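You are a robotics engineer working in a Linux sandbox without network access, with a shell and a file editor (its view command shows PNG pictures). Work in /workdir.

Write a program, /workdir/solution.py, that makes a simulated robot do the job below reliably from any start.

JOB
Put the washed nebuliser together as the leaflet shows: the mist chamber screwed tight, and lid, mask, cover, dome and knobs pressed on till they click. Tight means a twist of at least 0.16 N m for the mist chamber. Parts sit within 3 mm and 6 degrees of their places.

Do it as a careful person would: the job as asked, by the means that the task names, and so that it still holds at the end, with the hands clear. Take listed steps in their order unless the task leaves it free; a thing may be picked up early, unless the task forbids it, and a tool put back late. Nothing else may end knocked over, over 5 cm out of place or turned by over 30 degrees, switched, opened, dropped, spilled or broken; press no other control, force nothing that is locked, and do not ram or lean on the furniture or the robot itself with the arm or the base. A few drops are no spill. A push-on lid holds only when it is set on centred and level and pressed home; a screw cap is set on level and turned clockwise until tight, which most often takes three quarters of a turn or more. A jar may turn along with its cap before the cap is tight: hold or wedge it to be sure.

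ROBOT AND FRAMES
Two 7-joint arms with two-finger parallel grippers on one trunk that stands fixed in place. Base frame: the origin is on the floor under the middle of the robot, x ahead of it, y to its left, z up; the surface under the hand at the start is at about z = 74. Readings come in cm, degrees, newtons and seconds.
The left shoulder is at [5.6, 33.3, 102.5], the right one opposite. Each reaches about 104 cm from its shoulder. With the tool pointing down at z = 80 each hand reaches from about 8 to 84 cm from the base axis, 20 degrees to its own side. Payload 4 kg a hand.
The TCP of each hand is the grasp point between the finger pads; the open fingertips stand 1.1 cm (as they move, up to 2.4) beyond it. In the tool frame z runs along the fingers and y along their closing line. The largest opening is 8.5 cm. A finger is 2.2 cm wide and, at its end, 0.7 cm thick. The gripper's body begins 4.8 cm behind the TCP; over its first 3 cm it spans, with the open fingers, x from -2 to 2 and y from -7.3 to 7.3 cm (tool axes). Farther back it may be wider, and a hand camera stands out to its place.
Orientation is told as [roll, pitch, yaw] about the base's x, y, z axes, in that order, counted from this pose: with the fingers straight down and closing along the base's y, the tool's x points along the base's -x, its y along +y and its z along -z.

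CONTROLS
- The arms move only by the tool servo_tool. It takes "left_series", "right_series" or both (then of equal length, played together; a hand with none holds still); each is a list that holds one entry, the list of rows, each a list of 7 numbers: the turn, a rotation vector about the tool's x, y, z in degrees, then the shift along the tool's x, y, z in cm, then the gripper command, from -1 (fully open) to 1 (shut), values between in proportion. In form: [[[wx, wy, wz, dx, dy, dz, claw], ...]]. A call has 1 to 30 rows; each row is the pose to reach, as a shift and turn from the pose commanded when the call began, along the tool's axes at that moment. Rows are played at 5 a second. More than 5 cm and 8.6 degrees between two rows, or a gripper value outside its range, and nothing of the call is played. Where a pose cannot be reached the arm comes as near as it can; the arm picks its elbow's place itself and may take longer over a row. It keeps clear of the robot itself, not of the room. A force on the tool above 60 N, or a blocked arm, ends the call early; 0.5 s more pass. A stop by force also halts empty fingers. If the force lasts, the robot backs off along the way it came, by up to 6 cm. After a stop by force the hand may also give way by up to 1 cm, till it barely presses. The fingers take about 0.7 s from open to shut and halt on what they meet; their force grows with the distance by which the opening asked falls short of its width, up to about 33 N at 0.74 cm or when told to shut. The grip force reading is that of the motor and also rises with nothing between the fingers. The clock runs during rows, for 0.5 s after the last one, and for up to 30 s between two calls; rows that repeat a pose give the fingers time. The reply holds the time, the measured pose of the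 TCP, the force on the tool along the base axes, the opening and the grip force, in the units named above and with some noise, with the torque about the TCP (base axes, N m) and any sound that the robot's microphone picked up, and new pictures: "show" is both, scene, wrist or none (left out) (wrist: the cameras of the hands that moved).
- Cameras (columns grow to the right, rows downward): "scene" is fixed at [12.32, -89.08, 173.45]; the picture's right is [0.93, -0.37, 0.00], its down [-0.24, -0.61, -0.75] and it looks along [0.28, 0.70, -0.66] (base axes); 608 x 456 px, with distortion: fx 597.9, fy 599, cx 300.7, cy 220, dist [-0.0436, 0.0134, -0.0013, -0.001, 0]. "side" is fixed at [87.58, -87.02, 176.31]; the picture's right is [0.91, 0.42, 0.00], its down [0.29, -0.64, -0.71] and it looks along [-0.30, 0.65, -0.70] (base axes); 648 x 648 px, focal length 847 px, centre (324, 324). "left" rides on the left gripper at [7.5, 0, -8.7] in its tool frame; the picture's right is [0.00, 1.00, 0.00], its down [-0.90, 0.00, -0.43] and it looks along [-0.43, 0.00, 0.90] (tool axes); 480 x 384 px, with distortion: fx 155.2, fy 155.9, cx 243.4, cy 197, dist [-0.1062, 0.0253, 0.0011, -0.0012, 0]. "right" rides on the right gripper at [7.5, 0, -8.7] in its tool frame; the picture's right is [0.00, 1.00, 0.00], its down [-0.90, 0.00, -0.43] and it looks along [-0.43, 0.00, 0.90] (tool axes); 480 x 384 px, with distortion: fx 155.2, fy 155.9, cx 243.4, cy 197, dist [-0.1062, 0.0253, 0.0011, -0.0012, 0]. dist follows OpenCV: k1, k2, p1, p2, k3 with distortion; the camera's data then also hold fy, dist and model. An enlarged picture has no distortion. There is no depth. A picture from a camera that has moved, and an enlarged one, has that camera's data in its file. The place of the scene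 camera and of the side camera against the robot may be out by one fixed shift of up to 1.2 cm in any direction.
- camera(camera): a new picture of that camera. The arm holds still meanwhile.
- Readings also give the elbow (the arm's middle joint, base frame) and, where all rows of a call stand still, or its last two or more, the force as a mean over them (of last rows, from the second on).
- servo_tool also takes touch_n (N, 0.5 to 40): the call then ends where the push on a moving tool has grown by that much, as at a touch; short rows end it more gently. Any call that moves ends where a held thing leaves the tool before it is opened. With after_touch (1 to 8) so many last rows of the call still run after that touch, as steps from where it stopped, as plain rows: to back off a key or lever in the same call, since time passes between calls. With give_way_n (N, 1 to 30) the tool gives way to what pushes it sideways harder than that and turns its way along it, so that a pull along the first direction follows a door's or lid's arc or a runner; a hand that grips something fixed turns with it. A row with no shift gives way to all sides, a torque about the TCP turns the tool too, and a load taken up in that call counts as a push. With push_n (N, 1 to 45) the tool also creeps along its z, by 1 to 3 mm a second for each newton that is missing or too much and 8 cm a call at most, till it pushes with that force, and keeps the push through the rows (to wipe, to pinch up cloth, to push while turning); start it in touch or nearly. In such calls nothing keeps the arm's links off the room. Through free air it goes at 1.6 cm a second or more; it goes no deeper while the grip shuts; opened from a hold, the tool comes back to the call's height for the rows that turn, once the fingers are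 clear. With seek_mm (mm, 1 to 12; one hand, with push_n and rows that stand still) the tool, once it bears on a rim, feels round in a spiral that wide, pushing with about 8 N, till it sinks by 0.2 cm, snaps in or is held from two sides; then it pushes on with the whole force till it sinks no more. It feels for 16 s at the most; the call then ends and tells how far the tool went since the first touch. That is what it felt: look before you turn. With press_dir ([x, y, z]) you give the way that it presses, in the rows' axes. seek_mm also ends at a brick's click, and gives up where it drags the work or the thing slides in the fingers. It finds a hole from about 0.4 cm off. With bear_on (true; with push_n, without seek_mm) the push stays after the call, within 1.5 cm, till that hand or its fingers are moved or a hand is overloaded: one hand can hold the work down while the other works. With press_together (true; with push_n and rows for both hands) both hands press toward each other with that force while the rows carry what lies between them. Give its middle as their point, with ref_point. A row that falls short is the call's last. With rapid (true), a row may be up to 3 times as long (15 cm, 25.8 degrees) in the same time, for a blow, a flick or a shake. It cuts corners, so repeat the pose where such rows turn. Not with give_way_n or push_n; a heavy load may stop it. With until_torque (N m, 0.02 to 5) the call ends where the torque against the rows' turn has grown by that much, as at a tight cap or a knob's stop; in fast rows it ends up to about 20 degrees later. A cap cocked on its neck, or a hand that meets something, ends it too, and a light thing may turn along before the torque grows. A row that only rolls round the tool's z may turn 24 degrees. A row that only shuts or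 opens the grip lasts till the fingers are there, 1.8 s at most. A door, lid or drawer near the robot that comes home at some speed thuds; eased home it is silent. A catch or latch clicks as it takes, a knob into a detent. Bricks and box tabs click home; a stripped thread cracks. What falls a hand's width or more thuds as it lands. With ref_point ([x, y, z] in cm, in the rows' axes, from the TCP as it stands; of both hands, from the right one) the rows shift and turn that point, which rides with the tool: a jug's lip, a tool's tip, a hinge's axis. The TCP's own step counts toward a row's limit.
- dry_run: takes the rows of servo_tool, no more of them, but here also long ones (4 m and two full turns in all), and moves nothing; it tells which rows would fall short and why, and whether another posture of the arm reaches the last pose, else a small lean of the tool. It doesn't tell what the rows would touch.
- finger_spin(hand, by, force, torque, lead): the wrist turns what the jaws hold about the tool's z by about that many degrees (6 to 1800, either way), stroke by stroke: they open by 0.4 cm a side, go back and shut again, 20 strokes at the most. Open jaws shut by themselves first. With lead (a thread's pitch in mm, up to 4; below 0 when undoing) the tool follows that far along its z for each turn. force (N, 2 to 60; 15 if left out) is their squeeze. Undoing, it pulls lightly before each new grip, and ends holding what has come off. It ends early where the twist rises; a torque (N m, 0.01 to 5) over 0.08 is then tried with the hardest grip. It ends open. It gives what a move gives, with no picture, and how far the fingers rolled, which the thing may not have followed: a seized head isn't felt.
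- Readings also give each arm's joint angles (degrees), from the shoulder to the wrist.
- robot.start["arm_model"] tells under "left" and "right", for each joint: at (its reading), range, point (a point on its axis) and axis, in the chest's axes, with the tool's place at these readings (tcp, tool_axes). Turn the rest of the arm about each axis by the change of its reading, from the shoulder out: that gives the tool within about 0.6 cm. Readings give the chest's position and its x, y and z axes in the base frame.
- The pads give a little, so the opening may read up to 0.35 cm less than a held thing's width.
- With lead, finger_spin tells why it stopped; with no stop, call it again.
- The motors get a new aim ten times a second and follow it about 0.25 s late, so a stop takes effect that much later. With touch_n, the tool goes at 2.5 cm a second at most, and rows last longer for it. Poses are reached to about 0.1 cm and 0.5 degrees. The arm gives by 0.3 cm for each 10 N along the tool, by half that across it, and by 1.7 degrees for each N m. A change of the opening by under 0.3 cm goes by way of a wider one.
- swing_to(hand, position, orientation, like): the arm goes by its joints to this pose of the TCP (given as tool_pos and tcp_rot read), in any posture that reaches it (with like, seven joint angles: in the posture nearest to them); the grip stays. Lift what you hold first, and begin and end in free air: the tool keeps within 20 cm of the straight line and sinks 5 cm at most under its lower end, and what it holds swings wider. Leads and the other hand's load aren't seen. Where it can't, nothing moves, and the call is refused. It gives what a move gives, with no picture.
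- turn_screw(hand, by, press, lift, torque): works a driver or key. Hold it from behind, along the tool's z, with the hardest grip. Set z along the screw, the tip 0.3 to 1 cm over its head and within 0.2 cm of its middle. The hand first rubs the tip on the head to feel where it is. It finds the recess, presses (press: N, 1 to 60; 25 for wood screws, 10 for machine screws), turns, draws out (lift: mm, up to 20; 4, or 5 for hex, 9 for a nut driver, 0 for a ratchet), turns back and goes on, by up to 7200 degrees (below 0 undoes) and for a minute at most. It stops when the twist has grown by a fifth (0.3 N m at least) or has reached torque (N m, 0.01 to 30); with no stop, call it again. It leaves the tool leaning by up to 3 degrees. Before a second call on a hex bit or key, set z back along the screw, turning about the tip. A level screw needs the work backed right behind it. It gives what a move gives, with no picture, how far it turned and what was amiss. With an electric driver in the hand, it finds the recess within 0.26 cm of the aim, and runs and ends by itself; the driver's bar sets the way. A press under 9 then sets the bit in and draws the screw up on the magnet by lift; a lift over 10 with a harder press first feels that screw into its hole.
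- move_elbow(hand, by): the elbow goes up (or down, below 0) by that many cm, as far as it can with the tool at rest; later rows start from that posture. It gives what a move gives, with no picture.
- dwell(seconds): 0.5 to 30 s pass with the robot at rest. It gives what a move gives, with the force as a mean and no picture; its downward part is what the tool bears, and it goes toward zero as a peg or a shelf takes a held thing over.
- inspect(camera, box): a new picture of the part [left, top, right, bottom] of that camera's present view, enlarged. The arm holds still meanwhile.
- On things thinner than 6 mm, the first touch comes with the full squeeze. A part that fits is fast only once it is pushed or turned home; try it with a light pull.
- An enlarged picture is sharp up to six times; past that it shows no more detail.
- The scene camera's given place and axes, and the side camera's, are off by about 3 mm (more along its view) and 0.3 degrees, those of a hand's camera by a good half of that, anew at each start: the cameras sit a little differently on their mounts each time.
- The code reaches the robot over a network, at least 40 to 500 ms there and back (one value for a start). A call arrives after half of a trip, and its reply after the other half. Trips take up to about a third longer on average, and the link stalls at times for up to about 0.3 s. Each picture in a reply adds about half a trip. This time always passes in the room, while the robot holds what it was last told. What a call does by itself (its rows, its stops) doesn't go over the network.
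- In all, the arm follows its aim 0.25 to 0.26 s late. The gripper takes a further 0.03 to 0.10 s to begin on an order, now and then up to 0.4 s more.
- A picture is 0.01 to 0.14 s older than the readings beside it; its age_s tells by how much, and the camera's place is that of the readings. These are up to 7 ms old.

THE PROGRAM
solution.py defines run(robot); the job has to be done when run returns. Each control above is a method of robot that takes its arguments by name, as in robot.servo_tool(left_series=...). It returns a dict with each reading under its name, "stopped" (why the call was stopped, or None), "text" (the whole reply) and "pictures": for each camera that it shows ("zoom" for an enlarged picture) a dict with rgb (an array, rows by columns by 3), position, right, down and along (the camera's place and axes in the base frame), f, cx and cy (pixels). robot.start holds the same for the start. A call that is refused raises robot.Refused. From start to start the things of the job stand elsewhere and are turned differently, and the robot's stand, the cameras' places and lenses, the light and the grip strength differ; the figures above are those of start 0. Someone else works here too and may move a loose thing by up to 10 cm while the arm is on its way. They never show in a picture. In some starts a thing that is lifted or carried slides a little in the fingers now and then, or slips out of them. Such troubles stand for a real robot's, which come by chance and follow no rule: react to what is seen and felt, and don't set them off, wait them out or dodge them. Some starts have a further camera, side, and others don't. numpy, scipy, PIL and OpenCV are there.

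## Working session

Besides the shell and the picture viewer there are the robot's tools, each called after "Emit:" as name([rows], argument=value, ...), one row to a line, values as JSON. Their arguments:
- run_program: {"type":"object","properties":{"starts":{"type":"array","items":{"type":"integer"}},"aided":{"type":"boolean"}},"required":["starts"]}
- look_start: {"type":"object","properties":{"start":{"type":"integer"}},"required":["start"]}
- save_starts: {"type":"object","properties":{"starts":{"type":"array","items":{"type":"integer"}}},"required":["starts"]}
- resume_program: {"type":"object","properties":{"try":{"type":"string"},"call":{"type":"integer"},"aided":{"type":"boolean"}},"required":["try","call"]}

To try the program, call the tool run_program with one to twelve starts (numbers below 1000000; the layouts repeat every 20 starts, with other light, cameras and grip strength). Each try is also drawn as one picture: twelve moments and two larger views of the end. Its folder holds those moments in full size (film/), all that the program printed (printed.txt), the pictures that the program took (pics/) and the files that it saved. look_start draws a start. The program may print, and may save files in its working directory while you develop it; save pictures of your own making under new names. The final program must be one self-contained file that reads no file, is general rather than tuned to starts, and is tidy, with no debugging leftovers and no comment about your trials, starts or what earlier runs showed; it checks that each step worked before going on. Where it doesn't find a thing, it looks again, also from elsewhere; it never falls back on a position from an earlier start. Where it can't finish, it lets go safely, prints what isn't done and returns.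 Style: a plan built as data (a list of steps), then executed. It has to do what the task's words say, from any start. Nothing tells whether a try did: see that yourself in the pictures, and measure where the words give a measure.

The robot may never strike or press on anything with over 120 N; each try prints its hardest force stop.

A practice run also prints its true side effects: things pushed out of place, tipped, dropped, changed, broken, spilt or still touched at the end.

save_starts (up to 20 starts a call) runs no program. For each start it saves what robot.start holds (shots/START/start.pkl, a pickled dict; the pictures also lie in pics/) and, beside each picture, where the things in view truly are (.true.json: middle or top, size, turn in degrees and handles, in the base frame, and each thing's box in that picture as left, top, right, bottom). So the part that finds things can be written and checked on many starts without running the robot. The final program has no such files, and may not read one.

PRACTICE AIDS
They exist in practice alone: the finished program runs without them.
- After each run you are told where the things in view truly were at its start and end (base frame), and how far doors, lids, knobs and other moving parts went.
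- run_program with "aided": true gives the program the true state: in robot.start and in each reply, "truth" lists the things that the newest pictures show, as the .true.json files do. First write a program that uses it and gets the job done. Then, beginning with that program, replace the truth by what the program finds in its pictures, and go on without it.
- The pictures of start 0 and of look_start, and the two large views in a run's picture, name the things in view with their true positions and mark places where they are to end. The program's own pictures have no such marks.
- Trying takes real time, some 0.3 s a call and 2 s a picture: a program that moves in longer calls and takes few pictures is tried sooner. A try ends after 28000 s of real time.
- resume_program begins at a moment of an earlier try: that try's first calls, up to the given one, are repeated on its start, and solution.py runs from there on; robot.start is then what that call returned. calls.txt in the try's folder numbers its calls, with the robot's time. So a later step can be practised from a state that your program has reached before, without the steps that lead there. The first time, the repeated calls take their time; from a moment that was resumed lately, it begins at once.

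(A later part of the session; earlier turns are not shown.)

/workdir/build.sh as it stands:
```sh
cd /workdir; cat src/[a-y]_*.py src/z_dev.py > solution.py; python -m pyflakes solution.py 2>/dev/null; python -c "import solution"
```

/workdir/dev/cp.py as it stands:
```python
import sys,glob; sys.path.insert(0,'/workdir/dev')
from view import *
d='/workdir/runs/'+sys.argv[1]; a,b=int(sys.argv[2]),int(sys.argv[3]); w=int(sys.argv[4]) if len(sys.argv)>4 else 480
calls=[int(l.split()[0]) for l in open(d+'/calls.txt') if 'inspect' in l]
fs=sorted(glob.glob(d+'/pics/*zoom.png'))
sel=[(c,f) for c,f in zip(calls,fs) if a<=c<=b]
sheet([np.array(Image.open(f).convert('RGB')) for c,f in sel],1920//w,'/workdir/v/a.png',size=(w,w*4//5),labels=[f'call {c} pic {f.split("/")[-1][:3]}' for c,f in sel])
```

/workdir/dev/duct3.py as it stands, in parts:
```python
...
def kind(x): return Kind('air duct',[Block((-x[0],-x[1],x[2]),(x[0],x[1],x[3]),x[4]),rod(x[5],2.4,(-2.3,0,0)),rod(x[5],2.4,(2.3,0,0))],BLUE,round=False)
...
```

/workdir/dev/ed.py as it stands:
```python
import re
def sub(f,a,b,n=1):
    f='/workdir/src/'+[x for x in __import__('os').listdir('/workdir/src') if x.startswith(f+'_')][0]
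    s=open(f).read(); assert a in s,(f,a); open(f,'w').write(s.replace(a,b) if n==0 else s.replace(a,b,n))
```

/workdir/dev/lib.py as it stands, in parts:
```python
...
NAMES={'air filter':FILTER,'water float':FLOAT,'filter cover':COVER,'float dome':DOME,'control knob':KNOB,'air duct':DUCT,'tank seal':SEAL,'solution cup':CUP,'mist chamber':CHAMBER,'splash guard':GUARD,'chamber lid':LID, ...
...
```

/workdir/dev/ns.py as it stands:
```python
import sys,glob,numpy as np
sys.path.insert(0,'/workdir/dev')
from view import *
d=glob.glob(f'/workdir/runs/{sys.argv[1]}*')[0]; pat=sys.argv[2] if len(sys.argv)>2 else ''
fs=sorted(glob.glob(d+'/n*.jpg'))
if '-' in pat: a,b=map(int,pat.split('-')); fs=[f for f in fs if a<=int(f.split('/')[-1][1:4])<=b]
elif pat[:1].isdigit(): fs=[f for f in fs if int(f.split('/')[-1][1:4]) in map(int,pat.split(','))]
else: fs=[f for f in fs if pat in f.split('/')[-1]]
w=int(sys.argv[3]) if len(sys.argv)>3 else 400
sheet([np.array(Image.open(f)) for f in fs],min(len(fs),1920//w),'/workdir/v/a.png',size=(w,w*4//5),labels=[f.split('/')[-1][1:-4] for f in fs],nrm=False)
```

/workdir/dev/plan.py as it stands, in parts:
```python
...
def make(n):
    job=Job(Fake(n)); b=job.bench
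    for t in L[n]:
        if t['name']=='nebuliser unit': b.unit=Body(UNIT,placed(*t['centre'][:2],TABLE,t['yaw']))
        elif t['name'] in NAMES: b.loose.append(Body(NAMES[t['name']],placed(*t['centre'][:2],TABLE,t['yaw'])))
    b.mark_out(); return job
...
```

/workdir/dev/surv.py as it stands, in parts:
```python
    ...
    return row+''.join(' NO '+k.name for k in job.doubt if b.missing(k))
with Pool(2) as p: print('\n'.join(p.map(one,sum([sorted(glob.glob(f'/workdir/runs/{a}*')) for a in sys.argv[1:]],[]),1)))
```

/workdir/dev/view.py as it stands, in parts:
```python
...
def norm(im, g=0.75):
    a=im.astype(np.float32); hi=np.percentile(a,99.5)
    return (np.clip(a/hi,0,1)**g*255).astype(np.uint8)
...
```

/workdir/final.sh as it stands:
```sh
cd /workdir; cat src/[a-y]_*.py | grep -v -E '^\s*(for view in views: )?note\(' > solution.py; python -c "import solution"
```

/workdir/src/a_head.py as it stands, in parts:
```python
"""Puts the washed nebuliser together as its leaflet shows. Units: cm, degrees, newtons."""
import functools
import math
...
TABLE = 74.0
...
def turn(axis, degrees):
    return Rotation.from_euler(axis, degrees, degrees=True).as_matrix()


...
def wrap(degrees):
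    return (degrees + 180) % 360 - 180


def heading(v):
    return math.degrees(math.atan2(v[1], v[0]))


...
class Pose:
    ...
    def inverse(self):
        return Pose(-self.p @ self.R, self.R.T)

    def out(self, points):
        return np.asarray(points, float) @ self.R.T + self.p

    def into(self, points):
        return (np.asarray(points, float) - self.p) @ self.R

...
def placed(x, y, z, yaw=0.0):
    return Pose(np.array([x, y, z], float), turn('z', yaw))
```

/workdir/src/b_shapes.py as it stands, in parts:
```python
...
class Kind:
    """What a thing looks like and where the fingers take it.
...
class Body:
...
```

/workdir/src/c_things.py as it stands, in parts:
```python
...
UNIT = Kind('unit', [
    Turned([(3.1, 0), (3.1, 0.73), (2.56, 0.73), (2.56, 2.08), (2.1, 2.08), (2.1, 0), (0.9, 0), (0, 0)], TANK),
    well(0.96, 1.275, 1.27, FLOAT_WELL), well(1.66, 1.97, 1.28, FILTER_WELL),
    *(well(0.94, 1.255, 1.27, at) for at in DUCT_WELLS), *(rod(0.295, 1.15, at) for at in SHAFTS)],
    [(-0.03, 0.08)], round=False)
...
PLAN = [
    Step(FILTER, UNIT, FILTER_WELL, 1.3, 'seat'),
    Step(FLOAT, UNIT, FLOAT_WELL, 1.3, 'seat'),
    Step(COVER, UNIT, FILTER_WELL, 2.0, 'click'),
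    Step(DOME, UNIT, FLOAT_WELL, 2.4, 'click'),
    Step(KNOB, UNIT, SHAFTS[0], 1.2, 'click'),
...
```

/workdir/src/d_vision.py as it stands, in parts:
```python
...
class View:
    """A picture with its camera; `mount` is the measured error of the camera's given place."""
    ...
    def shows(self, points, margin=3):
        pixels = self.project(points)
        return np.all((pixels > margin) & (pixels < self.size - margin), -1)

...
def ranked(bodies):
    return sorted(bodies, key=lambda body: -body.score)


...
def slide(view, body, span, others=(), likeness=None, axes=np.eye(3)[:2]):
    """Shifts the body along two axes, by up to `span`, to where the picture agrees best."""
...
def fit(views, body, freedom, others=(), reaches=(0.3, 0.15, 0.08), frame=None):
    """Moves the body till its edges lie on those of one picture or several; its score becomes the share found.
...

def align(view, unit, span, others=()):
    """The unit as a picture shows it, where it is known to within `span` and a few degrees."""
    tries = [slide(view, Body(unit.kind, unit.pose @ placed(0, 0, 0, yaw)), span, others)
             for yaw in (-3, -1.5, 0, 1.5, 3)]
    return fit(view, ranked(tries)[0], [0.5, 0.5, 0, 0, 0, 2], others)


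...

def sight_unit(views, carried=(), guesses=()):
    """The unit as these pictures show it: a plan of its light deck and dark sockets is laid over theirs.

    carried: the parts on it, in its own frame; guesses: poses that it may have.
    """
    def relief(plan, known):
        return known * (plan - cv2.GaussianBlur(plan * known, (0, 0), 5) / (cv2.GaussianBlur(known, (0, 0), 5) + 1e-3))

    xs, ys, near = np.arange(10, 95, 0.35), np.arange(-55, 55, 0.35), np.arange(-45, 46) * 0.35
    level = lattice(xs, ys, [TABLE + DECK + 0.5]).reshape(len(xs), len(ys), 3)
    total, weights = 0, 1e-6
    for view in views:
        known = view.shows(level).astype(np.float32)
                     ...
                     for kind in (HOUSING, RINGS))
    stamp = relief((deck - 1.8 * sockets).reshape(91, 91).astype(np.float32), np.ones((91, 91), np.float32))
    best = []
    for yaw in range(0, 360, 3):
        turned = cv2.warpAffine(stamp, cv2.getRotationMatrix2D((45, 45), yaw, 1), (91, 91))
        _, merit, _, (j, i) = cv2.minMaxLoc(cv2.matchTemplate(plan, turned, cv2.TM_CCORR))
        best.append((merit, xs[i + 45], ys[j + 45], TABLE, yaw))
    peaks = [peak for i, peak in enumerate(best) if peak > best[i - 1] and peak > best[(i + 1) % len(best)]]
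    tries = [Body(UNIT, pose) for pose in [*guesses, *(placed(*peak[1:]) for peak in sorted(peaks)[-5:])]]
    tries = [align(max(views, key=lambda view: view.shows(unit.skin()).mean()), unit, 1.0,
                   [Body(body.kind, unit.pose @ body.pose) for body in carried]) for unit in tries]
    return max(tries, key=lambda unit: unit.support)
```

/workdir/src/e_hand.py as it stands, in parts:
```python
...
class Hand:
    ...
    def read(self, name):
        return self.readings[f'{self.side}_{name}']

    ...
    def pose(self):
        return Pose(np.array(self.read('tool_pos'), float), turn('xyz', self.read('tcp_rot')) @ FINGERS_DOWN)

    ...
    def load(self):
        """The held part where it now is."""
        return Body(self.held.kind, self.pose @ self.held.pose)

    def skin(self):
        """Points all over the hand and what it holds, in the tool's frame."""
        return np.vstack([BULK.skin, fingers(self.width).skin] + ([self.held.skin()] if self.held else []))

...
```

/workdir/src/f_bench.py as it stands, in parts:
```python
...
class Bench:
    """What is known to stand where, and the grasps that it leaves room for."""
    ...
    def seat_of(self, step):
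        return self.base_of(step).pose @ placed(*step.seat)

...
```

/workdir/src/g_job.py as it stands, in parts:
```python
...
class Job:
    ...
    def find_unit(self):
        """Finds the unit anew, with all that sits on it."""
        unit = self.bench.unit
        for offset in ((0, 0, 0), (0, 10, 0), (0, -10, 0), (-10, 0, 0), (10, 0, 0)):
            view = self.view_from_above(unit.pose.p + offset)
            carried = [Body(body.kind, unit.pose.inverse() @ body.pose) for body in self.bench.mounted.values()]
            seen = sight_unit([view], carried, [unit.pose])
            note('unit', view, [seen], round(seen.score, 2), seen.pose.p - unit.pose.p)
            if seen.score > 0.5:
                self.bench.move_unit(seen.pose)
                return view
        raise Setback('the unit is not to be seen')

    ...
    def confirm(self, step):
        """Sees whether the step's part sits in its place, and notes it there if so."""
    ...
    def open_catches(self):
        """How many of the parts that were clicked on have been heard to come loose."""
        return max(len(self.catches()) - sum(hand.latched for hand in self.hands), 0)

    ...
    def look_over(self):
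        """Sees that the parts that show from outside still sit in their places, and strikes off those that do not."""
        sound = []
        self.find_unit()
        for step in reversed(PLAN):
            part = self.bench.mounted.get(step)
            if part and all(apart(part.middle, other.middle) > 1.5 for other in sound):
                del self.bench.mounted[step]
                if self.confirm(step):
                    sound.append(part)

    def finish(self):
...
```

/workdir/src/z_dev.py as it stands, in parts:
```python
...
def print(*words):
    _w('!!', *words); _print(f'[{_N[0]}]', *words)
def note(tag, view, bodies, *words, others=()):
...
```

View /workdir/v/a.png

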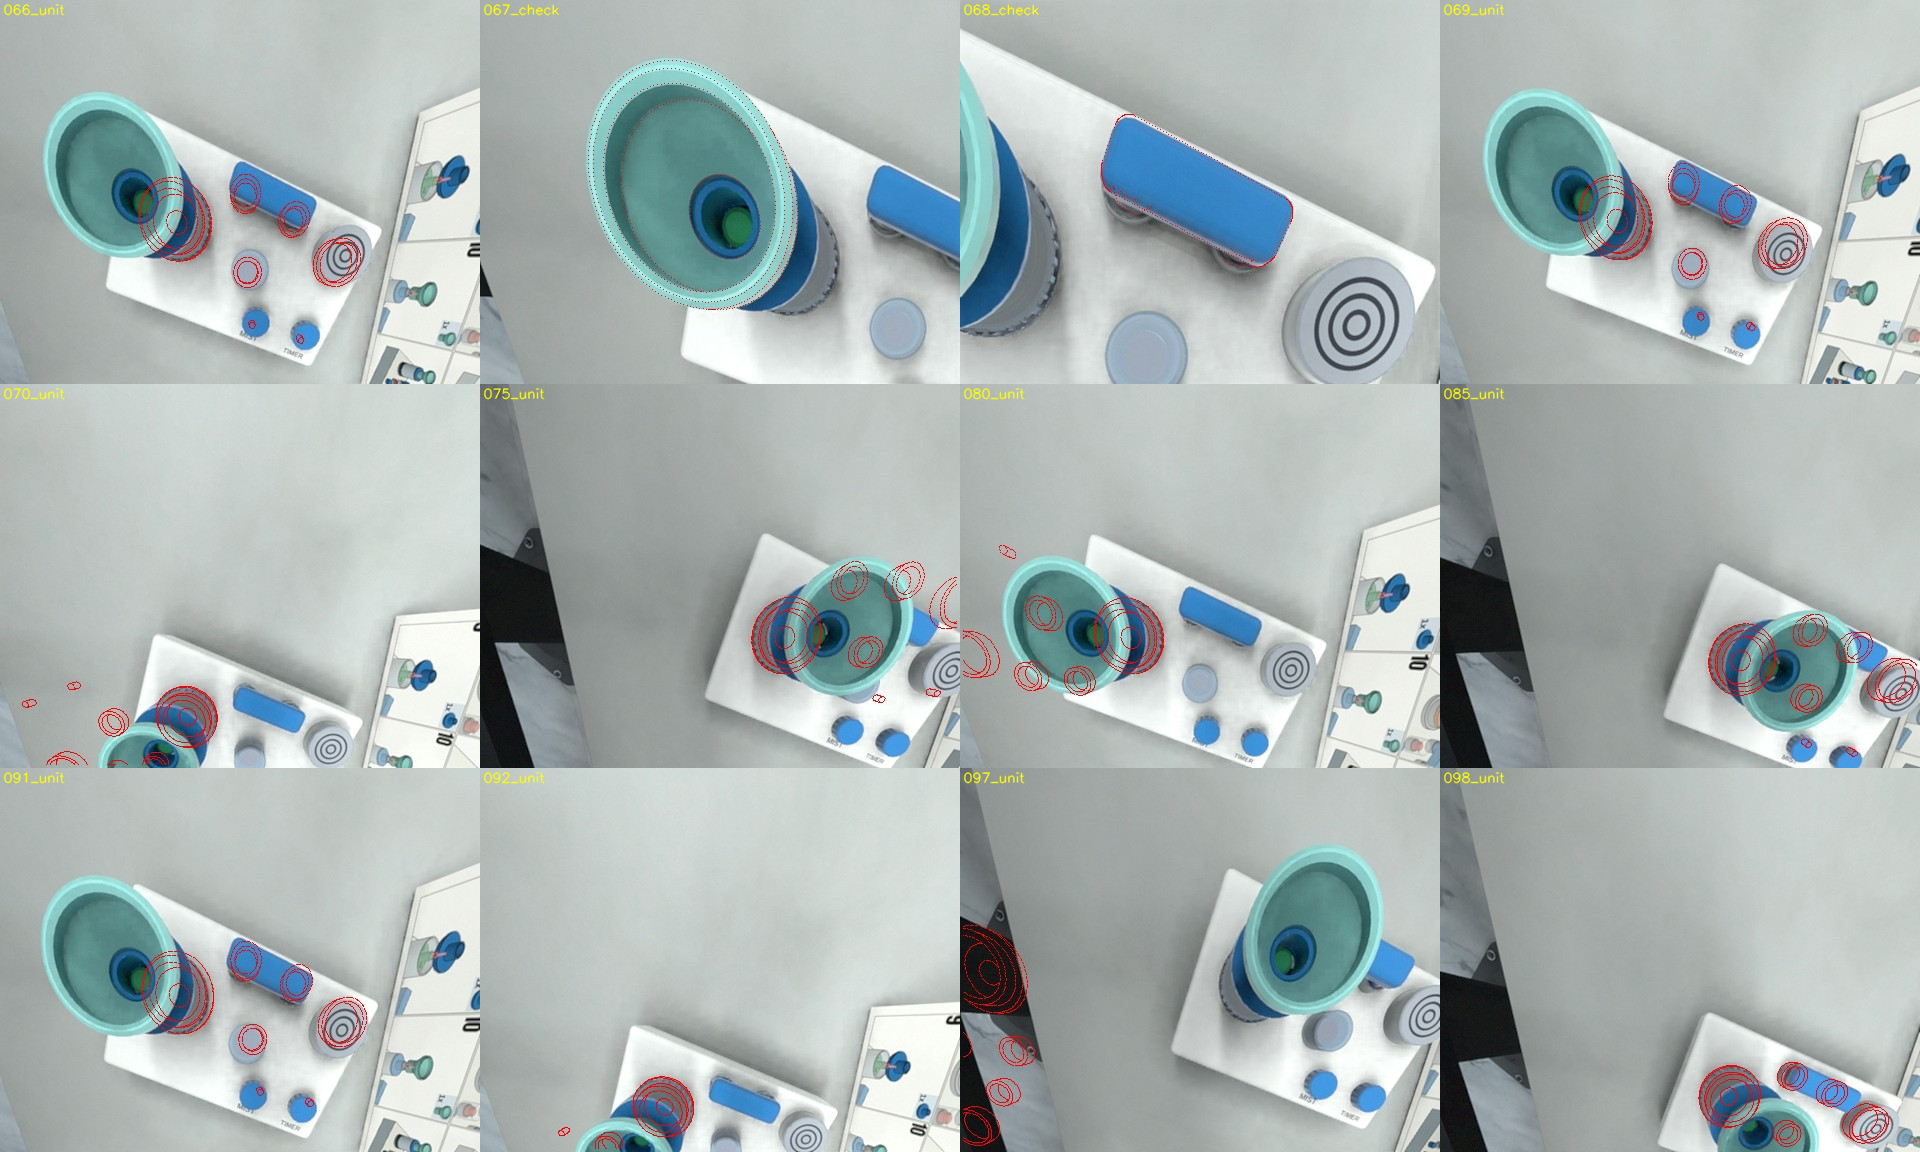

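```bash
cd /workdir && cat > /tmp/e2.py <<'EOF'
exec(open('/workdir/dev/ed.py').read())
sub('a', 'import functools', 'import copy\nimport functools')
s = open('/workdir/src/b_shapes.py').read()
s += '''

def joined(bodies, frame):
    """One kind of thing made of bodies that stand upright and unturned in a frame."""
    pieces = []
    for body in bodies:
        for piece in map(copy.copy, body.kind.pieces):
            piece.at = frame.into(body.pose.out(piece.at))
            pieces.append(piece)
    return Kind('assembly', pieces, round=False)
'''
open('/workdir/src/b_shapes.py', 'w').write(s)
EOF
python /tmp/e2.py; sh build.sh; ls runs | tr '\n' ' '; cat > /tmp/c.py <<'EOF'
import pickle,glob
for f in sorted(glob.glob('/workdir/runs/*/notes.pkl')):
    try: L=pickle.load(open(f,'rb'))
    except Exception as e: print(f,'ERR'); continue
    n=[l for l in L if l[0]=='unit']
    if n and len(n[0])>6 and n[0][6]: print(f.split('/')[-2],len(n),end='; ')
EOF
python /tmp/c.py; cat dev/exam.py | head -40
```

```text
002_start18 003_start18 004_start18 005_start18 006_start1 007_start1 008_start6 009_start6 010_start20 010_start26 010_start30 010_start34 011_start21 011_start22 011_start23 011_start24 011_start25 011_start27 011_start28 011_start29 011_start31 011_start32 011_start33 011_start35 012_start3 013_start0 013_start1 013_start14 013_start9 014_start0 014_start14 014_start2 014_start4 014_start5 014_start6 014_start7 014_start8 015_start10 015_start11 016_start12 016_start13 016_start16 016_start17 016_start18 017_start12 017_start14 017_start18 018_start12 018_start14 018_start18 019_start1 019_start2 019_start3 019_start4 020_start40 020_start53 020_start55 020_start56 020_start57 020_start59 021_start42 021_start48 021_start49 022_start60 022_start61 022_start62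 022_start63 022_start64 022_start65 022_start66 022_start67 022_start68 022_start69 023_start61 023_start64 024_start64 025_start62 025_start64 026_start50 026_start58 026_start61 026_start64 027_start58 027_start64 028_start58 028_start64 029_start58 029_start64 030_start42 030_start48 030_start49 031_start70 031_start71 031_start72 031_start73 031_start74 031_start75 031_start76 031_start77 031_start78 031_start79 032_start71 017_start12 6; 017_start14 35; 017_start18 46; 018_start12 1; 018_start14 1; 018_start18 2; 019_start1 11; 019_start2 9; 019_start3 11; 019_start4 6; 020_start40 2; 020_start55 2; 020_start56 1; 020_start57 1; 021_start42 5; 021_start48 5; 021_start49 5; 025_start62 1; 025_start64 2; 026_start50 2; 026_start58 12; 026_start61 3; 026_start64 2; 027_start58 1; 027_start64 5; 028_start58 1; 028_start64 1; 029_start58 2; 029_start64 1; 030_start42 5; 030_start48 6; 030_start49 5; 032_start71 14; exec(open('/workdir/dev/lib.py').read())
from multiprocessing import Pool
import re
cv2.setNumThreads(1)
KN={k.name:k for k in list(NAMES.values())+[UNIT,HOUSING]}
C=[]
for a in sys.argv[1:]:
  for d in sorted(glob.glob(f'/workdir/runs/{a.split(":")[0]}*')):
    L=pickle.load(open(d+'/notes.pkl','rb')); log=open(d+'/log.txt').read().split('\n'); i=0
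    while i<len(L):
        if L[i][0]=='examine':
            ln=[l for l in log if l.startswith(f'#[{i+1}] exam')][0]
            if ':' not in a or str(i+1) in a.split(':')[1].split(','):
                C.append((d[-11:]+f':{i+1}',KN[' '.join(ln.split()[2:4])],np.array(re.findall(r'\[([-\d. ]*)\]',ln)[1].split(),float),L[i:i+3]))
            i+=2
        i+=1
def one(i):
    tag,kind,near,N=C[i]; vs=[]
    for n in N: v=View(n[1]); v.camera=Pose(n[2],n[3]); v.eye=n[2]; vs.append(v)
    known=[Body(KN[o[0]],Pose(o[1],o[2])) for o in N[0][5]]
    ts=[t for n in N for t in n[6] or [] if NAMES.get(t['name']) is kind and apart(t['centre'],near)<7]
    t0=time.time(); b=locate(vs,kind,near,known); t0=time.time()-t0
    t=min(ts,key=lambda t:apart(t['centre'],near)) if ts else None
    s=f"{tag} {kind.name.split()[1]} true {t and (t['centre'],t['tilt'])} "
    if b: s+=f"err {np.linalg.norm(b.middle-t['centre']) if t else 99:.1f} tilt {b.pose.tilt():.0f} score {b.score:.2f} col {np.mean([colouring(v,b,known) for v in vs]):.2f}"
    return s+f' {t0:.0f}s',draw(vs[0],[b] if b else [],known,spacing=.05)
with Pool(2) as p: out=p.map(one,range(len(C)),1)
for o in out: print(o[0])
sheet([o[1] for o in out],min(len(C),6),'/workdir/v/c.png',size=(320,256),labels=[c[0] for c in C],nrm=False)
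```

```bash
cd /workdir && cat > /tmp/e3.py <<'EOF'
exec(open('/workdir/dev/ed.py').read())
sub('d', '''def sight_unit(views, carried=(), guesses=()):
    """The unit as these pictures show it: a plan of its light deck and dark sockets is laid over theirs.

    carried: the parts on it, in its own frame; guesses: poses that it may have.
''', '''def sight_unit(views, kind=UNIT, last=None):
    """The unit as these pictures show it: a plan of its light deck and dark sockets is laid over theirs.

    kind: the unit with the parts that are on it; last: the pose in which it was last seen.
''')
s = open('/workdir/src/d_vision.py').read()
a = s.index('    tries = [Body(UNIT, pose) for pose in [*guesses')
s = s[:a] + '''    poses = [placed(*peak[1:]) for peak in sorted(peaks)[-5:]]
    if last:
        poses += [last, placed(*max(peak for peak in best if abs(wrap(peak[4] - heading(last.R[:, 0]))) < 4)[1:])]
    tries = [Body(kind, pose) for pose in poses]
    tries = [align(max(views, key=lambda view: view.shows(unit.skin()).mean()), unit, 1.0) for unit in tries]
    return max(tries, key=lambda unit: unit.support)
'''
open('/workdir/src/d_vision.py', 'w').write(s)
sub('d', 'def align(view, unit, span, others=()):', 'def align(view, unit, span):')
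sub('d', '''    tries = [slide(view, Body(unit.kind, unit.pose @ placed(0, 0, 0, yaw)), span, others)
             for yaw in (-3, -1.5, 0, 1.5, 3)]
    return fit(view, ranked(tries)[0], [0.5, 0.5, 0, 0, 0, 2], others)''', '''    tries = [slide(view, Body(unit.kind, unit.pose @ placed(0, 0, 0, yaw)), span) for yaw in (-3, -1.5, 0, 1.5, 3)]
    return fit(view, ranked(tries)[0], [0.5, 0.5, 0, 0, 0, 2])''')
sub('g', '''            carried = [Body(body.kind, unit.pose.inverse() @ body.pose) for body in self.bench.mounted.values()]
            seen = sight_unit([view], carried, [unit.pose])
''', '''            seen = sight_unit([view], joined([unit, *self.bench.mounted.values()], unit.pose), unit.pose)
''')
EOF
python /tmp/e3.py; sh build.sh; cat dev/lib.py | head -30; nproc
cat > dev/unit.py <<'EOF'
exec(open('/workdir/dev/lib.py').read())
from multiprocessing import Pool
cv2.setNumThreads(1)
C=[]
for a in sys.argv[2:]:
  for d in sorted(glob.glob(f'/workdir/runs/{a}*')):
    try: L=pickle.load(open(d+'/notes.pkl','rb'))
    except Exception: continue
    C+=[(d[-11:]+f':{i+1}',l) for i,l in enumerate(L) if l[0]=='unit' and l[6] and any(t['name']=='nebuliser unit' for t in l[6])][:14]
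def one(i):
    tag,n=C[i]; v=View(n[1]); v.camera=Pose(n[2],n[3]); v.eye=n[2]
    u=[t for t in n[6] if t['name']=='nebuliser unit'][0]
    yaw=u.get('turned',u.get('turn',u.get('yaw')))
    true=placed(u['centre'][0],u['centre'][1],TABLE,yaw)
    b=Bench([]); b.unit=Body(UNIT,true); on=[]
    for s in PLAN: b.mounted[s]=Body(s.part,b.seat_of(s))
    for s in PLAN:
        if any(NAMES.get(t['name']) is s.part and np.linalg.norm(b.mounted[s].middle-t['centre'])<.7 for t in n[6]): on.append(s)
    out=f'{tag} n={len(on)}'
    rs=np.random.RandomState(i)
    for mode in sys.argv[1]:
        steps=on
        last=true@placed(*rs.randn(2)*.1,0,rs.randn()*.5)
        if mode=='m': last=placed(*turn('z',rs.rand()*360)[:2,0]*8,0)@last@placed(0,0,0,rs.randn()*2)
        if mode=='t': last=placed(*turn('z',rs.rand()*360)[:2,0]*8,0)@last@placed(0,0,0,40)
        if mode=='x': steps=on+[s for s in PLAN[max([PLAN.index(s) for s in on]+[-1])+1:]][:1]
        t0=time.time(); seen=sight_unit([v],joined([b.unit]+[b.mounted[s] for s in steps],true),last)
        e=np.linalg.norm(seen.pose.p-true.p); a=wrap(heading(seen.pose.R[:,0])-yaw)
        out+=f" | {mode} e{e:.1f} a{a:.0f} s{seen.score:.2f} u{seen.support:.0f}"+(' BAD' if e>.5 or abs(a)>2 else '')
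    return out+f' {time.time()-t0:.0f}s vis {v.shows(b.unit.skin()).mean():.1f}'
with Pool(int(os.environ.get('P',2))) as p:
    for o in p.imap(one,range(len(C)),1): print(o,flush=True)
EOF
python - <<'EOF'
import pickle
L=pickle.load(open('/workdir/runs/032_start71/notes.pkl','rb'))
print([l for l in L if l[0]=='unit'][0][6][0])
EOF
```

```text
import glob,pickle,sys,time
sys.path.insert(0,'/workdir/dev')
for f in sorted(glob.glob('/workdir/src/[a-y]_*.py')): exec(compile(open(f).read(),f,'exec'))
from view import sheet,norm
NAMES={'air filter':FILTER,'water float':FLOAT,'filter cover':COVER,'float dome':DOME,'control knob':KNOB,'air duct':DUCT,'tank seal':SEAL,'solution cup':CUP,'mist chamber':CHAMBER,'splash guard':GUARD,'chamber lid':LID,'round face mask':MASK}
def draw(view,bodies,others=(),im=None,col=(255,0,0),spacing=0.2):
    im=norm(view.picture['rgb']).copy() if im is None else im
    for b in bodies:
        P,_=b.edges(view.eye,spacing,[o for o in others if o is not b])
        for u in view.project(P[view.shows(P)]): im[int(u[1]),int(u[0])]=col
    return im

import json
from PIL import Image
np.set_printoptions(precision=2, suppress=True, legacy='1.25')
def pic(run,n,cam='zoom'):
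    d=glob.glob(f'/workdir/runs/{run}*')[0]
    p=json.load(open(f'{d}/pics/{n:03d}_{cam}.json')); p['rgb']=np.array(Image.open(f'{d}/pics/{n:03d}_{cam}.png'))[...,:3]
    return p
def zooms(run):
    d=glob.glob(f'/workdir/runs/{run}*')[0]
    return sorted(int(f.split('/')[-1][:3]) for f in glob.glob(d+'/pics/*_zoom.png'))
2
{'name': 'nebuliser unit', 'centre': [58.7, -11.4, 78.6], 'size': [23.0, 14.5, 9.2], 'yaw': -21.0, 'tilt': 0, 'foot_top_z': [74.0, 83.2]}
```

```bash
cd /workdir && export OMP_NUM_THREADS=1 && timeout 570 python dev/unit.py sm 032 030 020 021_start42 026_start58 2>&1 | tail -70
```

```text
Traceback (most recent call last):
  File "/workdir/dev/unit.py", line 31, in <module>
    with Pool(int(os.environ.get('P',2))) as p:
                  ^^
NameError: name 'os' is not defined. Did you forget to import 'os'?
```

```bash
cd /workdir && sed -i "s/int(os.environ.get('P',2))/2/" dev/unit.py && export OMP_NUM_THREADS=1 && timeout 570 python dev/unit.py sm 032 030 020 021_start42 026_start58 2>&1 | tail -70
```

```text
032_start71:66 n=13 | s e0.1 a-0 s0.73 u628 | m e0.1 a-0 s0.71 u595 4s vis 1.0
032_start71:69 n=13 | s e0.1 a-0 s0.72 u620 | m e0.1 a-0 s0.72 u620 4s vis 1.0
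032_start71:70 n=13 | s e0.1 a-0 s0.73 u481 | m e0.1 a-0 s0.73 u481 4s vis 0.7
032_start71:75 n=13 | s e0.1 a-0 s0.76 u609 | m e0.0 a-0 s0.76 u597 4s vis 1.0
032_start71:80 n=13 | s e0.0 a-0 s0.74 u699 | m e0.0 a-0 s0.74 u699 4s vis 1.0
032_start71:85 n=13 | s e0.0 a-0 s0.72 u490 | m e0.0 a-0 s0.72 u490 4s vis 1.0
032_start71:91 n=13 | s e0.0 a-0 s0.74 u660 | m e0.0 a-0 s0.74 u654 4s vis 1.0
032_start71:92 n=13 | s e0.0 a-0 s0.72 u419 | m e0.0 a-0 s0.72 u419 4s vis 0.7
032_start71:97 n=13 | s e0.0 a-0 s0.77 u692 | m e0.0 a-0 s0.77 u692 4s vis 1.0
032_start71:98 n=13 | s e0.0 a-0 s0.73 u469 | m e0.0 a-0 s0.73 u469 4s vis 0.8
032_start71:201 n=13 | s e0.0 a-0 s0.74 u651 | m e0.0 a-0 s0.74 u651 4s vis 1.0
032_start71:202 n=13 | s e0.0 a-0 s0.72 u448 | m e0.0 a-0 s0.72 u445 4s vis 0.7
032_start71:320 n=13 | s e0.0 a-0 s0.75 u647 | m e0.0 a-0 s0.75 u647 4s vis 1.0
032_start71:321 n=13 | s e0.0 a-0 s0.72 u511 | m e0.0 a-0 s0.72 u505 5s vis 0.8
030_start42:21 n=4 | s e0.1 a0 s0.80 u507 | m e0.1 a0 s0.80 u507 2s vis 1.0
030_start42:29 n=5 | s e0.1 a-0 s0.80 u535 | m e0.1 a-0 s0.80 u535 2s vis 1.0
030_start42:72 n=12 | s e0.2 a-0 s0.78 u619 | m e0.2 a-0 s0.78 u619 4s vis 1.0
030_start42:73 n=12 | s e0.2 a-0 s0.79 u634 | m e0.2 a-0 s0.79 u632 4s vis 1.0
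030_start42:85 n=13 | s e0.2 a-0 s0.79 u716 | m e0.2 a-0 s0.79 u716 5s vis 1.0
030_start48:21 n=4 | s e0.0 a0 s0.73 u391 | m e0.0 a0 s0.73 u385 2s vis 1.0
030_start48:29 n=5 | s e0.1 a0 s0.72 u391 | m e0.1 a0 s0.72 u391 2s vis 1.0
030_start48:49 n=8 | s e0.1 a0 s0.77 u587 | m e0.1 a0 s0.77 u581 3s vis 1.0
030_start48:75 n=12 | s e0.2 a0 s0.73 u494 | m e0.2 a0 s0.73 u494 4s vis 1.0
030_start48:76 n=12 | s e0.0 a0 s0.72 u471 | m e0.0 a0 s0.72 u471 4s vis 1.0
030_start48:88 n=13 | s e0.1 a0 s0.79 u766 | m e0.1 a0 s0.79 u763 4s vis 1.0
030_start49:21 n=4 | s e0.1 a0 s0.75 u414 | m e0.1 a0 s0.75 u414 2s vis 1.0
030_start49:29 n=5 | s e0.1 a0 s0.79 u516 | m e0.1 a0 s0.79 u516 2s vis 1.0
030_start49:72 n=12 | s e0.0 a-1 s0.73 u491 | m e0.0 a-1 s0.73 u491 4s vis 1.0
030_start49:73 n=12 | s e0.1 a-0 s0.75 u559 | m e0.1 a-0 s0.75 u559 4s vis 1.0
030_start49:85 n=13 | s e0.1 a-1 s0.76 u691 | m e0.1 a-1 s0.76 u684 4s vis 1.0
020_start40:38 n=6 | s e0.2 a-0 s0.74 u453 | m e0.2 a-0 s0.74 u450 2s vis 1.0
020_start40:41 n=6 | s e0.1 a-0 s0.78 u537 | m e0.1 a-0 s0.78 u537 2s vis 1.0
020_start55:8 n=1 | s e0.2 a-0 s0.75 u502 | m e0.2 a-0 s0.75 u502 2s vis 1.0
020_start55:41 n=6 | s e0.2 a-0 s0.80 u571 | m e0.2 a-0 s0.80 u571 2s vis 1.0
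020_start56:1 n=0 | s e0.2 a-0 s0.79 u471 | m e0.2 a-0 s0.79 u468 2s vis 0.9
020_start57:34 n=6 | s e0.1 a0 s0.76 u490 | m e0.1 a0 s0.76 u490 2s vis 1.0
021_start42:15 n=2 | s e0.2 a-0 s0.66 u340 | m e0.2 a-0 s0.65 u324 2s vis 1.0
021_start42:53 n=9 | s e0.1 a0 s0.71 u504 | m e0.1 a0 s0.70 u501 3s vis 1.0
021_start42:76 n=12 | s e0.1 a-0 s0.73 u586 | m e0.1 a-0 s0.73 u586 4s vis 1.0
021_start42:81 n=12 | s e0.1 a-0 s0.73 u583 | m e0.1 a-0 s0.72 u572 4s vis 1.0
021_start42:96 n=13 | s e0.1 a-0 s0.74 u633 | m e0.1 a-0 s0.74 u633 5s vis 1.0
026_start58:21 n=2 | s e0.1 a-1 s0.63 u287 | m e0.1 a-1 s0.63 u287 2s vis 1.0
026_start58:104 n=11 | s e0.2 a-0 s0.71 u488 | m e0.2 a-0 s0.71 u488 3s vis 1.0
026_start58:107 n=13 | s e0.2 a-0 s0.58 u197 | m e0.2 a-0 s0.58 u197 4s vis 1.0
026_start58:119 n=11 | s e0.2 a-0 s0.72 u521 | m e0.2 a-0 s0.72 u524 4s vis 1.0
026_start58:127 n=11 | s e0.1 a0 s0.71 u485 | m e0.1 a0 s0.71 u485 4s vis 1.0
026_start58:133 n=11 | s e0.2 a-0 s0.73 u546 | m e0.2 a-0 s0.73 u540 4s vis 1.0
026_start58:139 n=11 | s e0.2 a-0 s0.72 u524 | m e0.2 a-0 s0.71 u501 3s vis 1.0
026_start58:145 n=11 | s e0.2 a-0 s0.71 u504 | m e0.2 a-0 s0.71 u504 3s vis 1.0
026_start58:151 n=11 | s e0.2 a-0 s0.74 u565 | m e0.2 a-0 s0.74 u565 4s vis 1.0
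026_start58:157 n=11 | s e0.2 a-0 s0.72 u514 | m e0.2 a-0 s0.72 u514 3s vis 1.0
026_start58:165 n=11 | s e0.2 a0 s0.71 u488 | m e0.2 a0 s0.70 u475 3s vis 1.0
026_start58:171 n=11 | s e0.2 a-0 s0.74 u561 | m e0.2 a-0 s0.74 u550 3s vis 1.0
```

```bash
cd /workdir && export OMP_NUM_THREADS=1 && timeout 575 python dev/unit.py stx 019 017 021_start48 030_start42 027 032 > /tmp/u.txt 2>&1; wc -l /tmp/u.txt; grep BAD /tmp/u.txt; python - <<'EOF'
import re
for m in 'stx':
    v=[(float(a),int(b)) for a,b in re.findall(rf'\| {m} e\S+ a\S+ s(\S+) u(\S+)(?= [|\d])',open('/tmp/u.txt').read())]
    print(m,len(v),sorted(v)[:8])
EOF
```

```text
101 /tmp/u.txt
017_start14:77 n=0 | s e16.8 a-68 s0.31 u-202 BAD | t e8.6 a42 s0.07 u-150 BAD | x e16.8 a-68 s0.31 u-202 BAD 1s vis 0.6
017_start14:78 n=0 | s e14.4 a-114 s0.24 u-194 BAD | t e14.4 a-114 s0.24 u-194 BAD | x e14.4 a-114 s0.24 u-194 BAD 1s vis 0.6
017_start14:79 n=0 | s e5.8 a-99 s0.25 u-341 BAD | t e8.3 a35 s0.16 u-157 BAD | x e5.8 a-99 s0.25 u-341 BAD 1s vis 0.6
017_start14:80 n=0 | s e22.3 a149 s0.19 u-367 BAD | t e7.6 a35 s0.11 u-264 BAD | x e22.3 a149 s0.19 u-367 BAD 1s vis 0.6
017_start18:58 n=0 | s e11.2 a83 s0.31 u-204 BAD | t e11.2 a83 s0.31 u-204 BAD | x e11.2 a83 s0.31 u-204 BAD 1s vis 1.0
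017_start18:59 n=0 | s e19.1 a-36 s0.31 u-131 BAD | t e19.1 a-36 s0.31 u-131 BAD | x e19.1 a-36 s0.31 u-131 BAD 1s vis 1.0
017_start18:60 n=0 | s e18.0 a-35 s0.35 u-138 BAD | t e6.8 a39 s0.21 u-136 BAD | x e18.0 a-35 s0.35 u-138 BAD 1s vis 0.9
017_start18:61 n=0 | s e9.2 a17 s0.25 u-437 BAD | t e9.2 a17 s0.25 u-437 BAD | x e2.0 a-5 s0.14 u-534 BAD 1s vis 0.9
017_start18:62 n=0 | s e18.6 a15 s0.34 u-232 BAD | t e8.8 a35 s0.19 u-120 BAD | x e18.6 a15 s0.34 u-232 BAD 2s vis 0.9
017_start18:111 n=8 | s e0.4 a3 s0.52 u7 BAD | t e0.4 a3 s0.52 u7 BAD | x e0.4 a3 s0.52 u8 BAD 2s vis 0.1
017_start18:133 n=0 | s e27.3 a146 s0.20 u-245 BAD | t e27.3 a146 s0.20 u-245 BAD | x e27.3 a146 s0.20 u-245 BAD 1s vis 0.6
017_start18:134 n=0 | s e1.1 a-1 s0.13 u-517 BAD | t e14.5 a35 s0.17 u-186 BAD | x e1.1 a-1 s0.13 u-520 BAD 1s vis 0.6
017_start18:135 n=0 | s e28.9 a144 s0.33 u-71 BAD | t e28.9 a144 s0.33 u-71 BAD | x e28.9 a144 s0.33 u-71 BAD 1s vis 0.6
s 88 [(0.59, 163), (0.59, 199), (0.6, 212), (0.64, 388), (0.65, 283), (0.65, 325), (0.66, 308), (0.67, 376)]
t 88 [(0.59, 163), (0.59, 199), (0.6, 198), (0.64, 388), (0.65, 283), (0.65, 291), (0.65, 323), (0.67, 349)]
x 88 [(0.56, 183), (0.57, 156), (0.57, 187), (0.59, 181), (0.59, 251), (0.6, 268), (0.61, 227), (0.62, 241)]
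```

```bash
cd /workdir && python - <<'EOF'
import pickle
for r,i in (('017_start14',77),('017_start18',58),('017_start18',133)):
    L=pickle.load(open(f'/workdir/runs/{r}/notes.pkl','rb'))
    print([t for t in L[i-1][6] if 'unit' in t['name']])
EOF
python dev/ns.py 017_start18 57,58,59,133 480
```

```text
[{'name': 'nebuliser unit', 'centre': [61.2, -23.8, 88.9], 'size': [23.0, 14.5, 9.2], 'yaw': -64.0, 'tilt': 27, 'foot_top_z': [78.8, 99.0]}]
[{'name': 'nebuliser unit', 'centre': [50.5, 24.9, 89.7], 'size': [23.0, 14.5, 9.2], 'yaw': -36.0, 'tilt': 13, 'foot_top_z': [82.3, 97.2]}]
[{'name': 'nebuliser unit', 'centre': [53.2, 17.7, 89.5], 'size': [23.0, 14.5, 9.2], 'yaw': 124.0, 'tilt': 20, 'foot_top_z': [80.5, 98.4]}]
```

View /workdir/v/a.png

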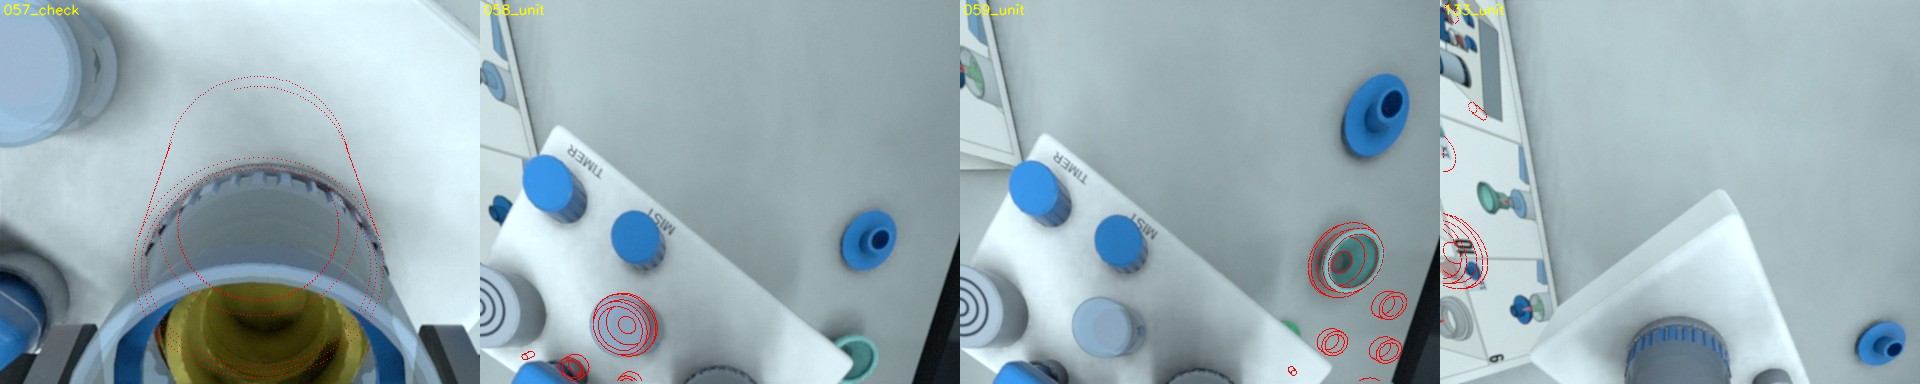

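```bash
cd /workdir && cat > /tmp/e4.py <<'EOF'
exec(open('/workdir/dev/ed.py').read())
sub('g', '''            if seen.score > 0.5:
                self.bench.move_unit''', '''            if seen.support > 80:
                self.bench.move_unit''')
sub('g', "note('unit', view, [seen], round(seen.score, 2),", "note('unit', view, [seen], round(seen.score, 2), round(seen.support),")
sub('g', '''        """Sees that the parts that show from outside still sit in their places, and strikes off those that do not."""
''', '''        """Sees that the outer parts that no catch holds still sit in their places, and strikes off the others."""
''')
sub('g', '''                del self.bench.mounted[step]
                if self.confirm(step):
                    sound.append(part)
''', '''                if step.fixing == 'seat' or self.open_catches():
                    del self.bench.mounted[step]
                if step in self.bench.mounted or self.confirm(step):
                    sound.append(part)
''')
EOF
python /tmp/e4.py; sh build.sh; sed -n '/def look_over/,/def finish/p' src/g_job.py; awk '{print $1,$2,$4}' runs/031_start72/calls.txt | sed -n '36,60p' | tr '\n' ';'; python dev/cp.py 031_start72 36 62 384
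```

```text
    def look_over(self):
        """Sees that the outer parts that no catch holds still sit in their places, and strikes off the others."""
        sound = []
        self.find_unit()
        for step in reversed(PLAN):
            part = self.bench.mounted.get(step)
            if part and all(apart(part.middle, other.middle) > 1.5 for other in sound):
                if step.fixing == 'seat' or self.open_catches():
                    del self.bench.mounted[step]
                if step in self.bench.mounted or self.confirm(step):
                    sound.append(part)

    def finish(self):
36 69.1 inspect;37 71.8 servo_tool;38 72.0 inspect;39 101.1 servo_tool;40 104.1 servo_tool;41 105.1 servo_tool;42 107.4 servo_tool;43 109.0 servo_tool;44 110.4 servo_tool;45 112.5 servo_tool;46 112.7 inspect;47 126.3 servo_tool;48 130.0 servo_tool;49 130.1 inspect;50 131.5 servo_tool;51 133.1 servo_tool;52 134.3 servo_tool;53 135.8 servo_tool;54 135.9 inspect;55 139.1 servo_tool;56 143.1 servo_tool;57 144.9 servo_tool;58 146.3 servo_tool;59 147.5 servo_tool;60 149.1 servo_tool;
```

View /workdir/v/a.png

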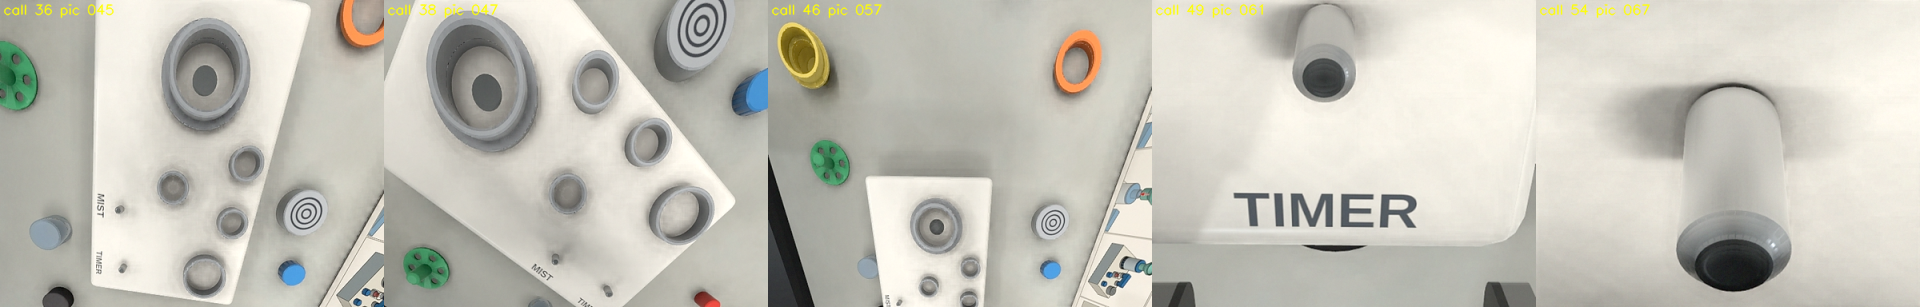

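```bash
cd /workdir && awk '{print $1,$2,$4}' runs/031_start78/calls.txt | sed -n '38,110p' | tr '\n' ';'; python dev/cp.py 031_start78 38 112 320
```

```text
38 60.0 inspect;39 83.8 servo_tool;40 87.5 servo_tool;41 87.5 inspect;42 90.1 servo_tool;43 91.7 servo_tool;44 93.0 servo_tool;45 96.3 servo_tool;46 98.9 servo_tool;47 99.0 inspect;48 102.9 servo_tool;49 105.7 servo_tool;50 105.7 inspect;51 115.7 servo_tool;52 119.1 servo_tool;53 119.2 inspect;54 120.8 servo_tool;55 122.7 servo_tool;56 123.8 servo_tool;57 125.0 servo_tool;58 125.1 inspect;59 129.2 servo_tool;60 133.7 servo_tool;61 135.2 servo_tool;62 136.8 servo_tool;63 138.0 servo_tool;64 139.5 servo_tool;65 144.7 servo_tool;66 148.1 servo_tool;67 151.8 servo_tool;68 151.8 inspect;69 153.0 servo_tool;70 154.5 servo_tool;71 155.6 servo_tool;72 157.0 servo_tool;73 157.1 inspect;74 160.1 servo_tool;75 161.3 servo_tool;76 161.4 inspect;77 162.1 inspect;78 163.6 servo_tool;79 164.8 servo_tool;80 165.9 servo_tool;81 167.1 servo_tool;82 169.8 servo_tool;83 171.5 servo_tool;84 173.3 servo_tool;85 174.5 servo_tool;86 176.0 servo_tool;87 176.1 inspect;88 180.2 servo_tool;89 183.7 servo_tool;90 187.2 servo_tool;91 187.3 inspect;92 188.5 servo_tool;93 189.8 servo_tool;94 190.9 servo_tool;95 193.1 servo_tool;96 194.6 servo_tool;97 196.0 servo_tool;98 199.0 servo_tool;99 201.7 servo_tool;100 201.8 inspect;101 206.1 servo_tool;102 208.9 servo_tool;103 208.9 inspect;104 213.3 servo_tool;105 216.8 servo_tool;106 216.8 inspect;107 218.2 servo_tool;108 219.7 servo_tool;109 220.9 servo_tool;110 222.3 servo_tool;
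```

View /workdir/v/a.png

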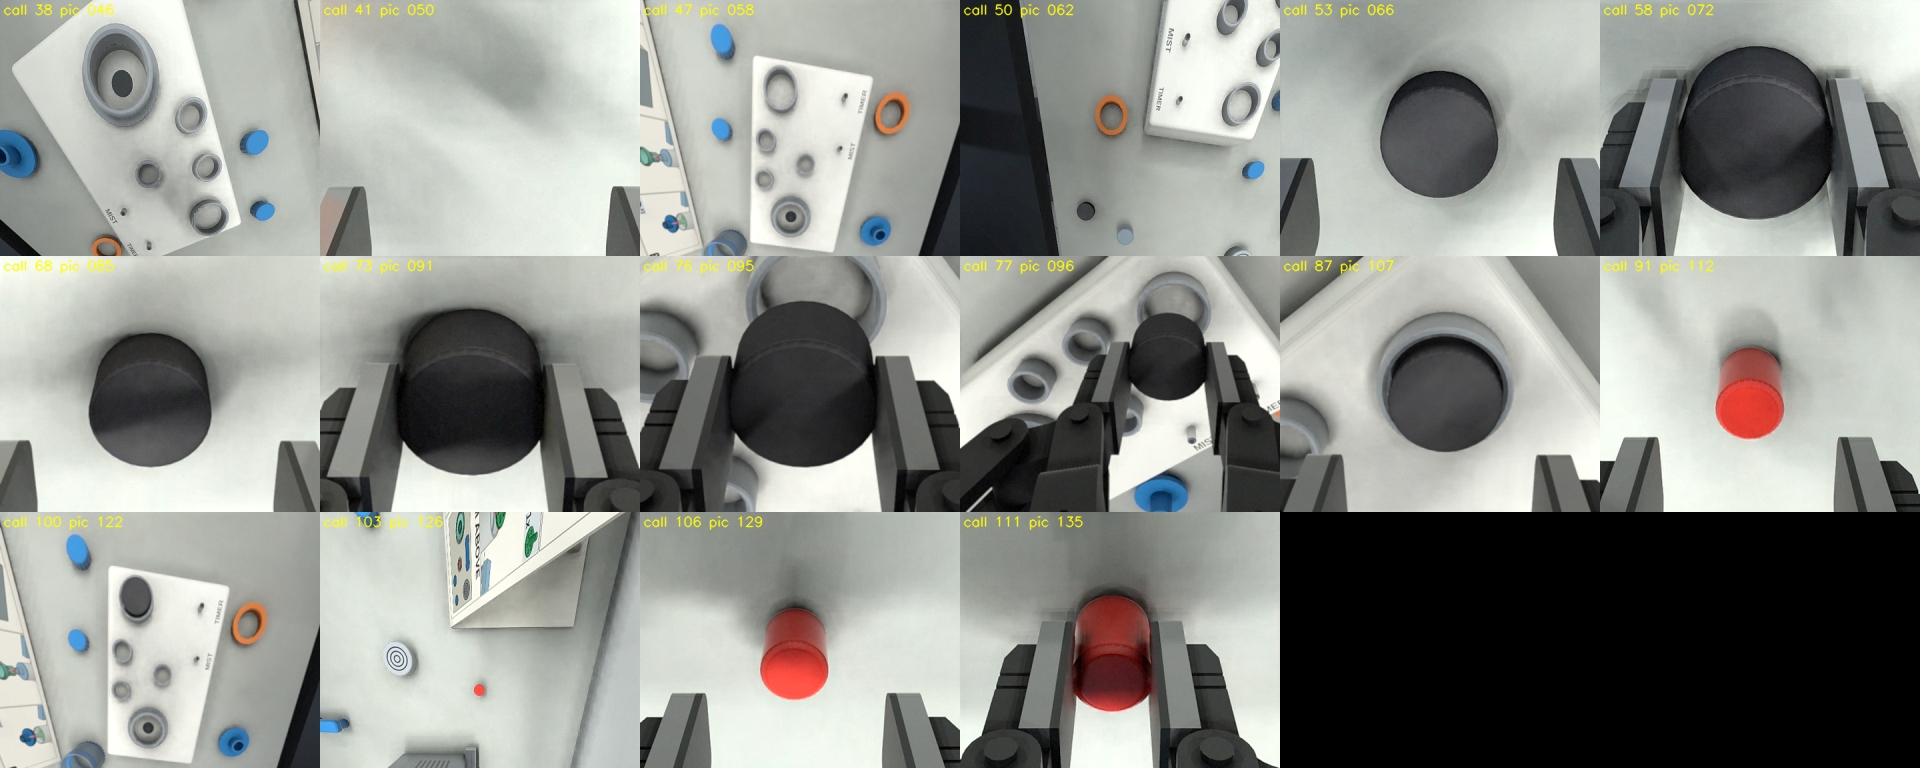

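```bash
cd /workdir && sh final.sh && python dev/lint.py; awk 'length>120' solution.py; cp solution.py old/final_v3.py; sh build.sh
```

```text
unused def run
unused def click
unused def screw
```

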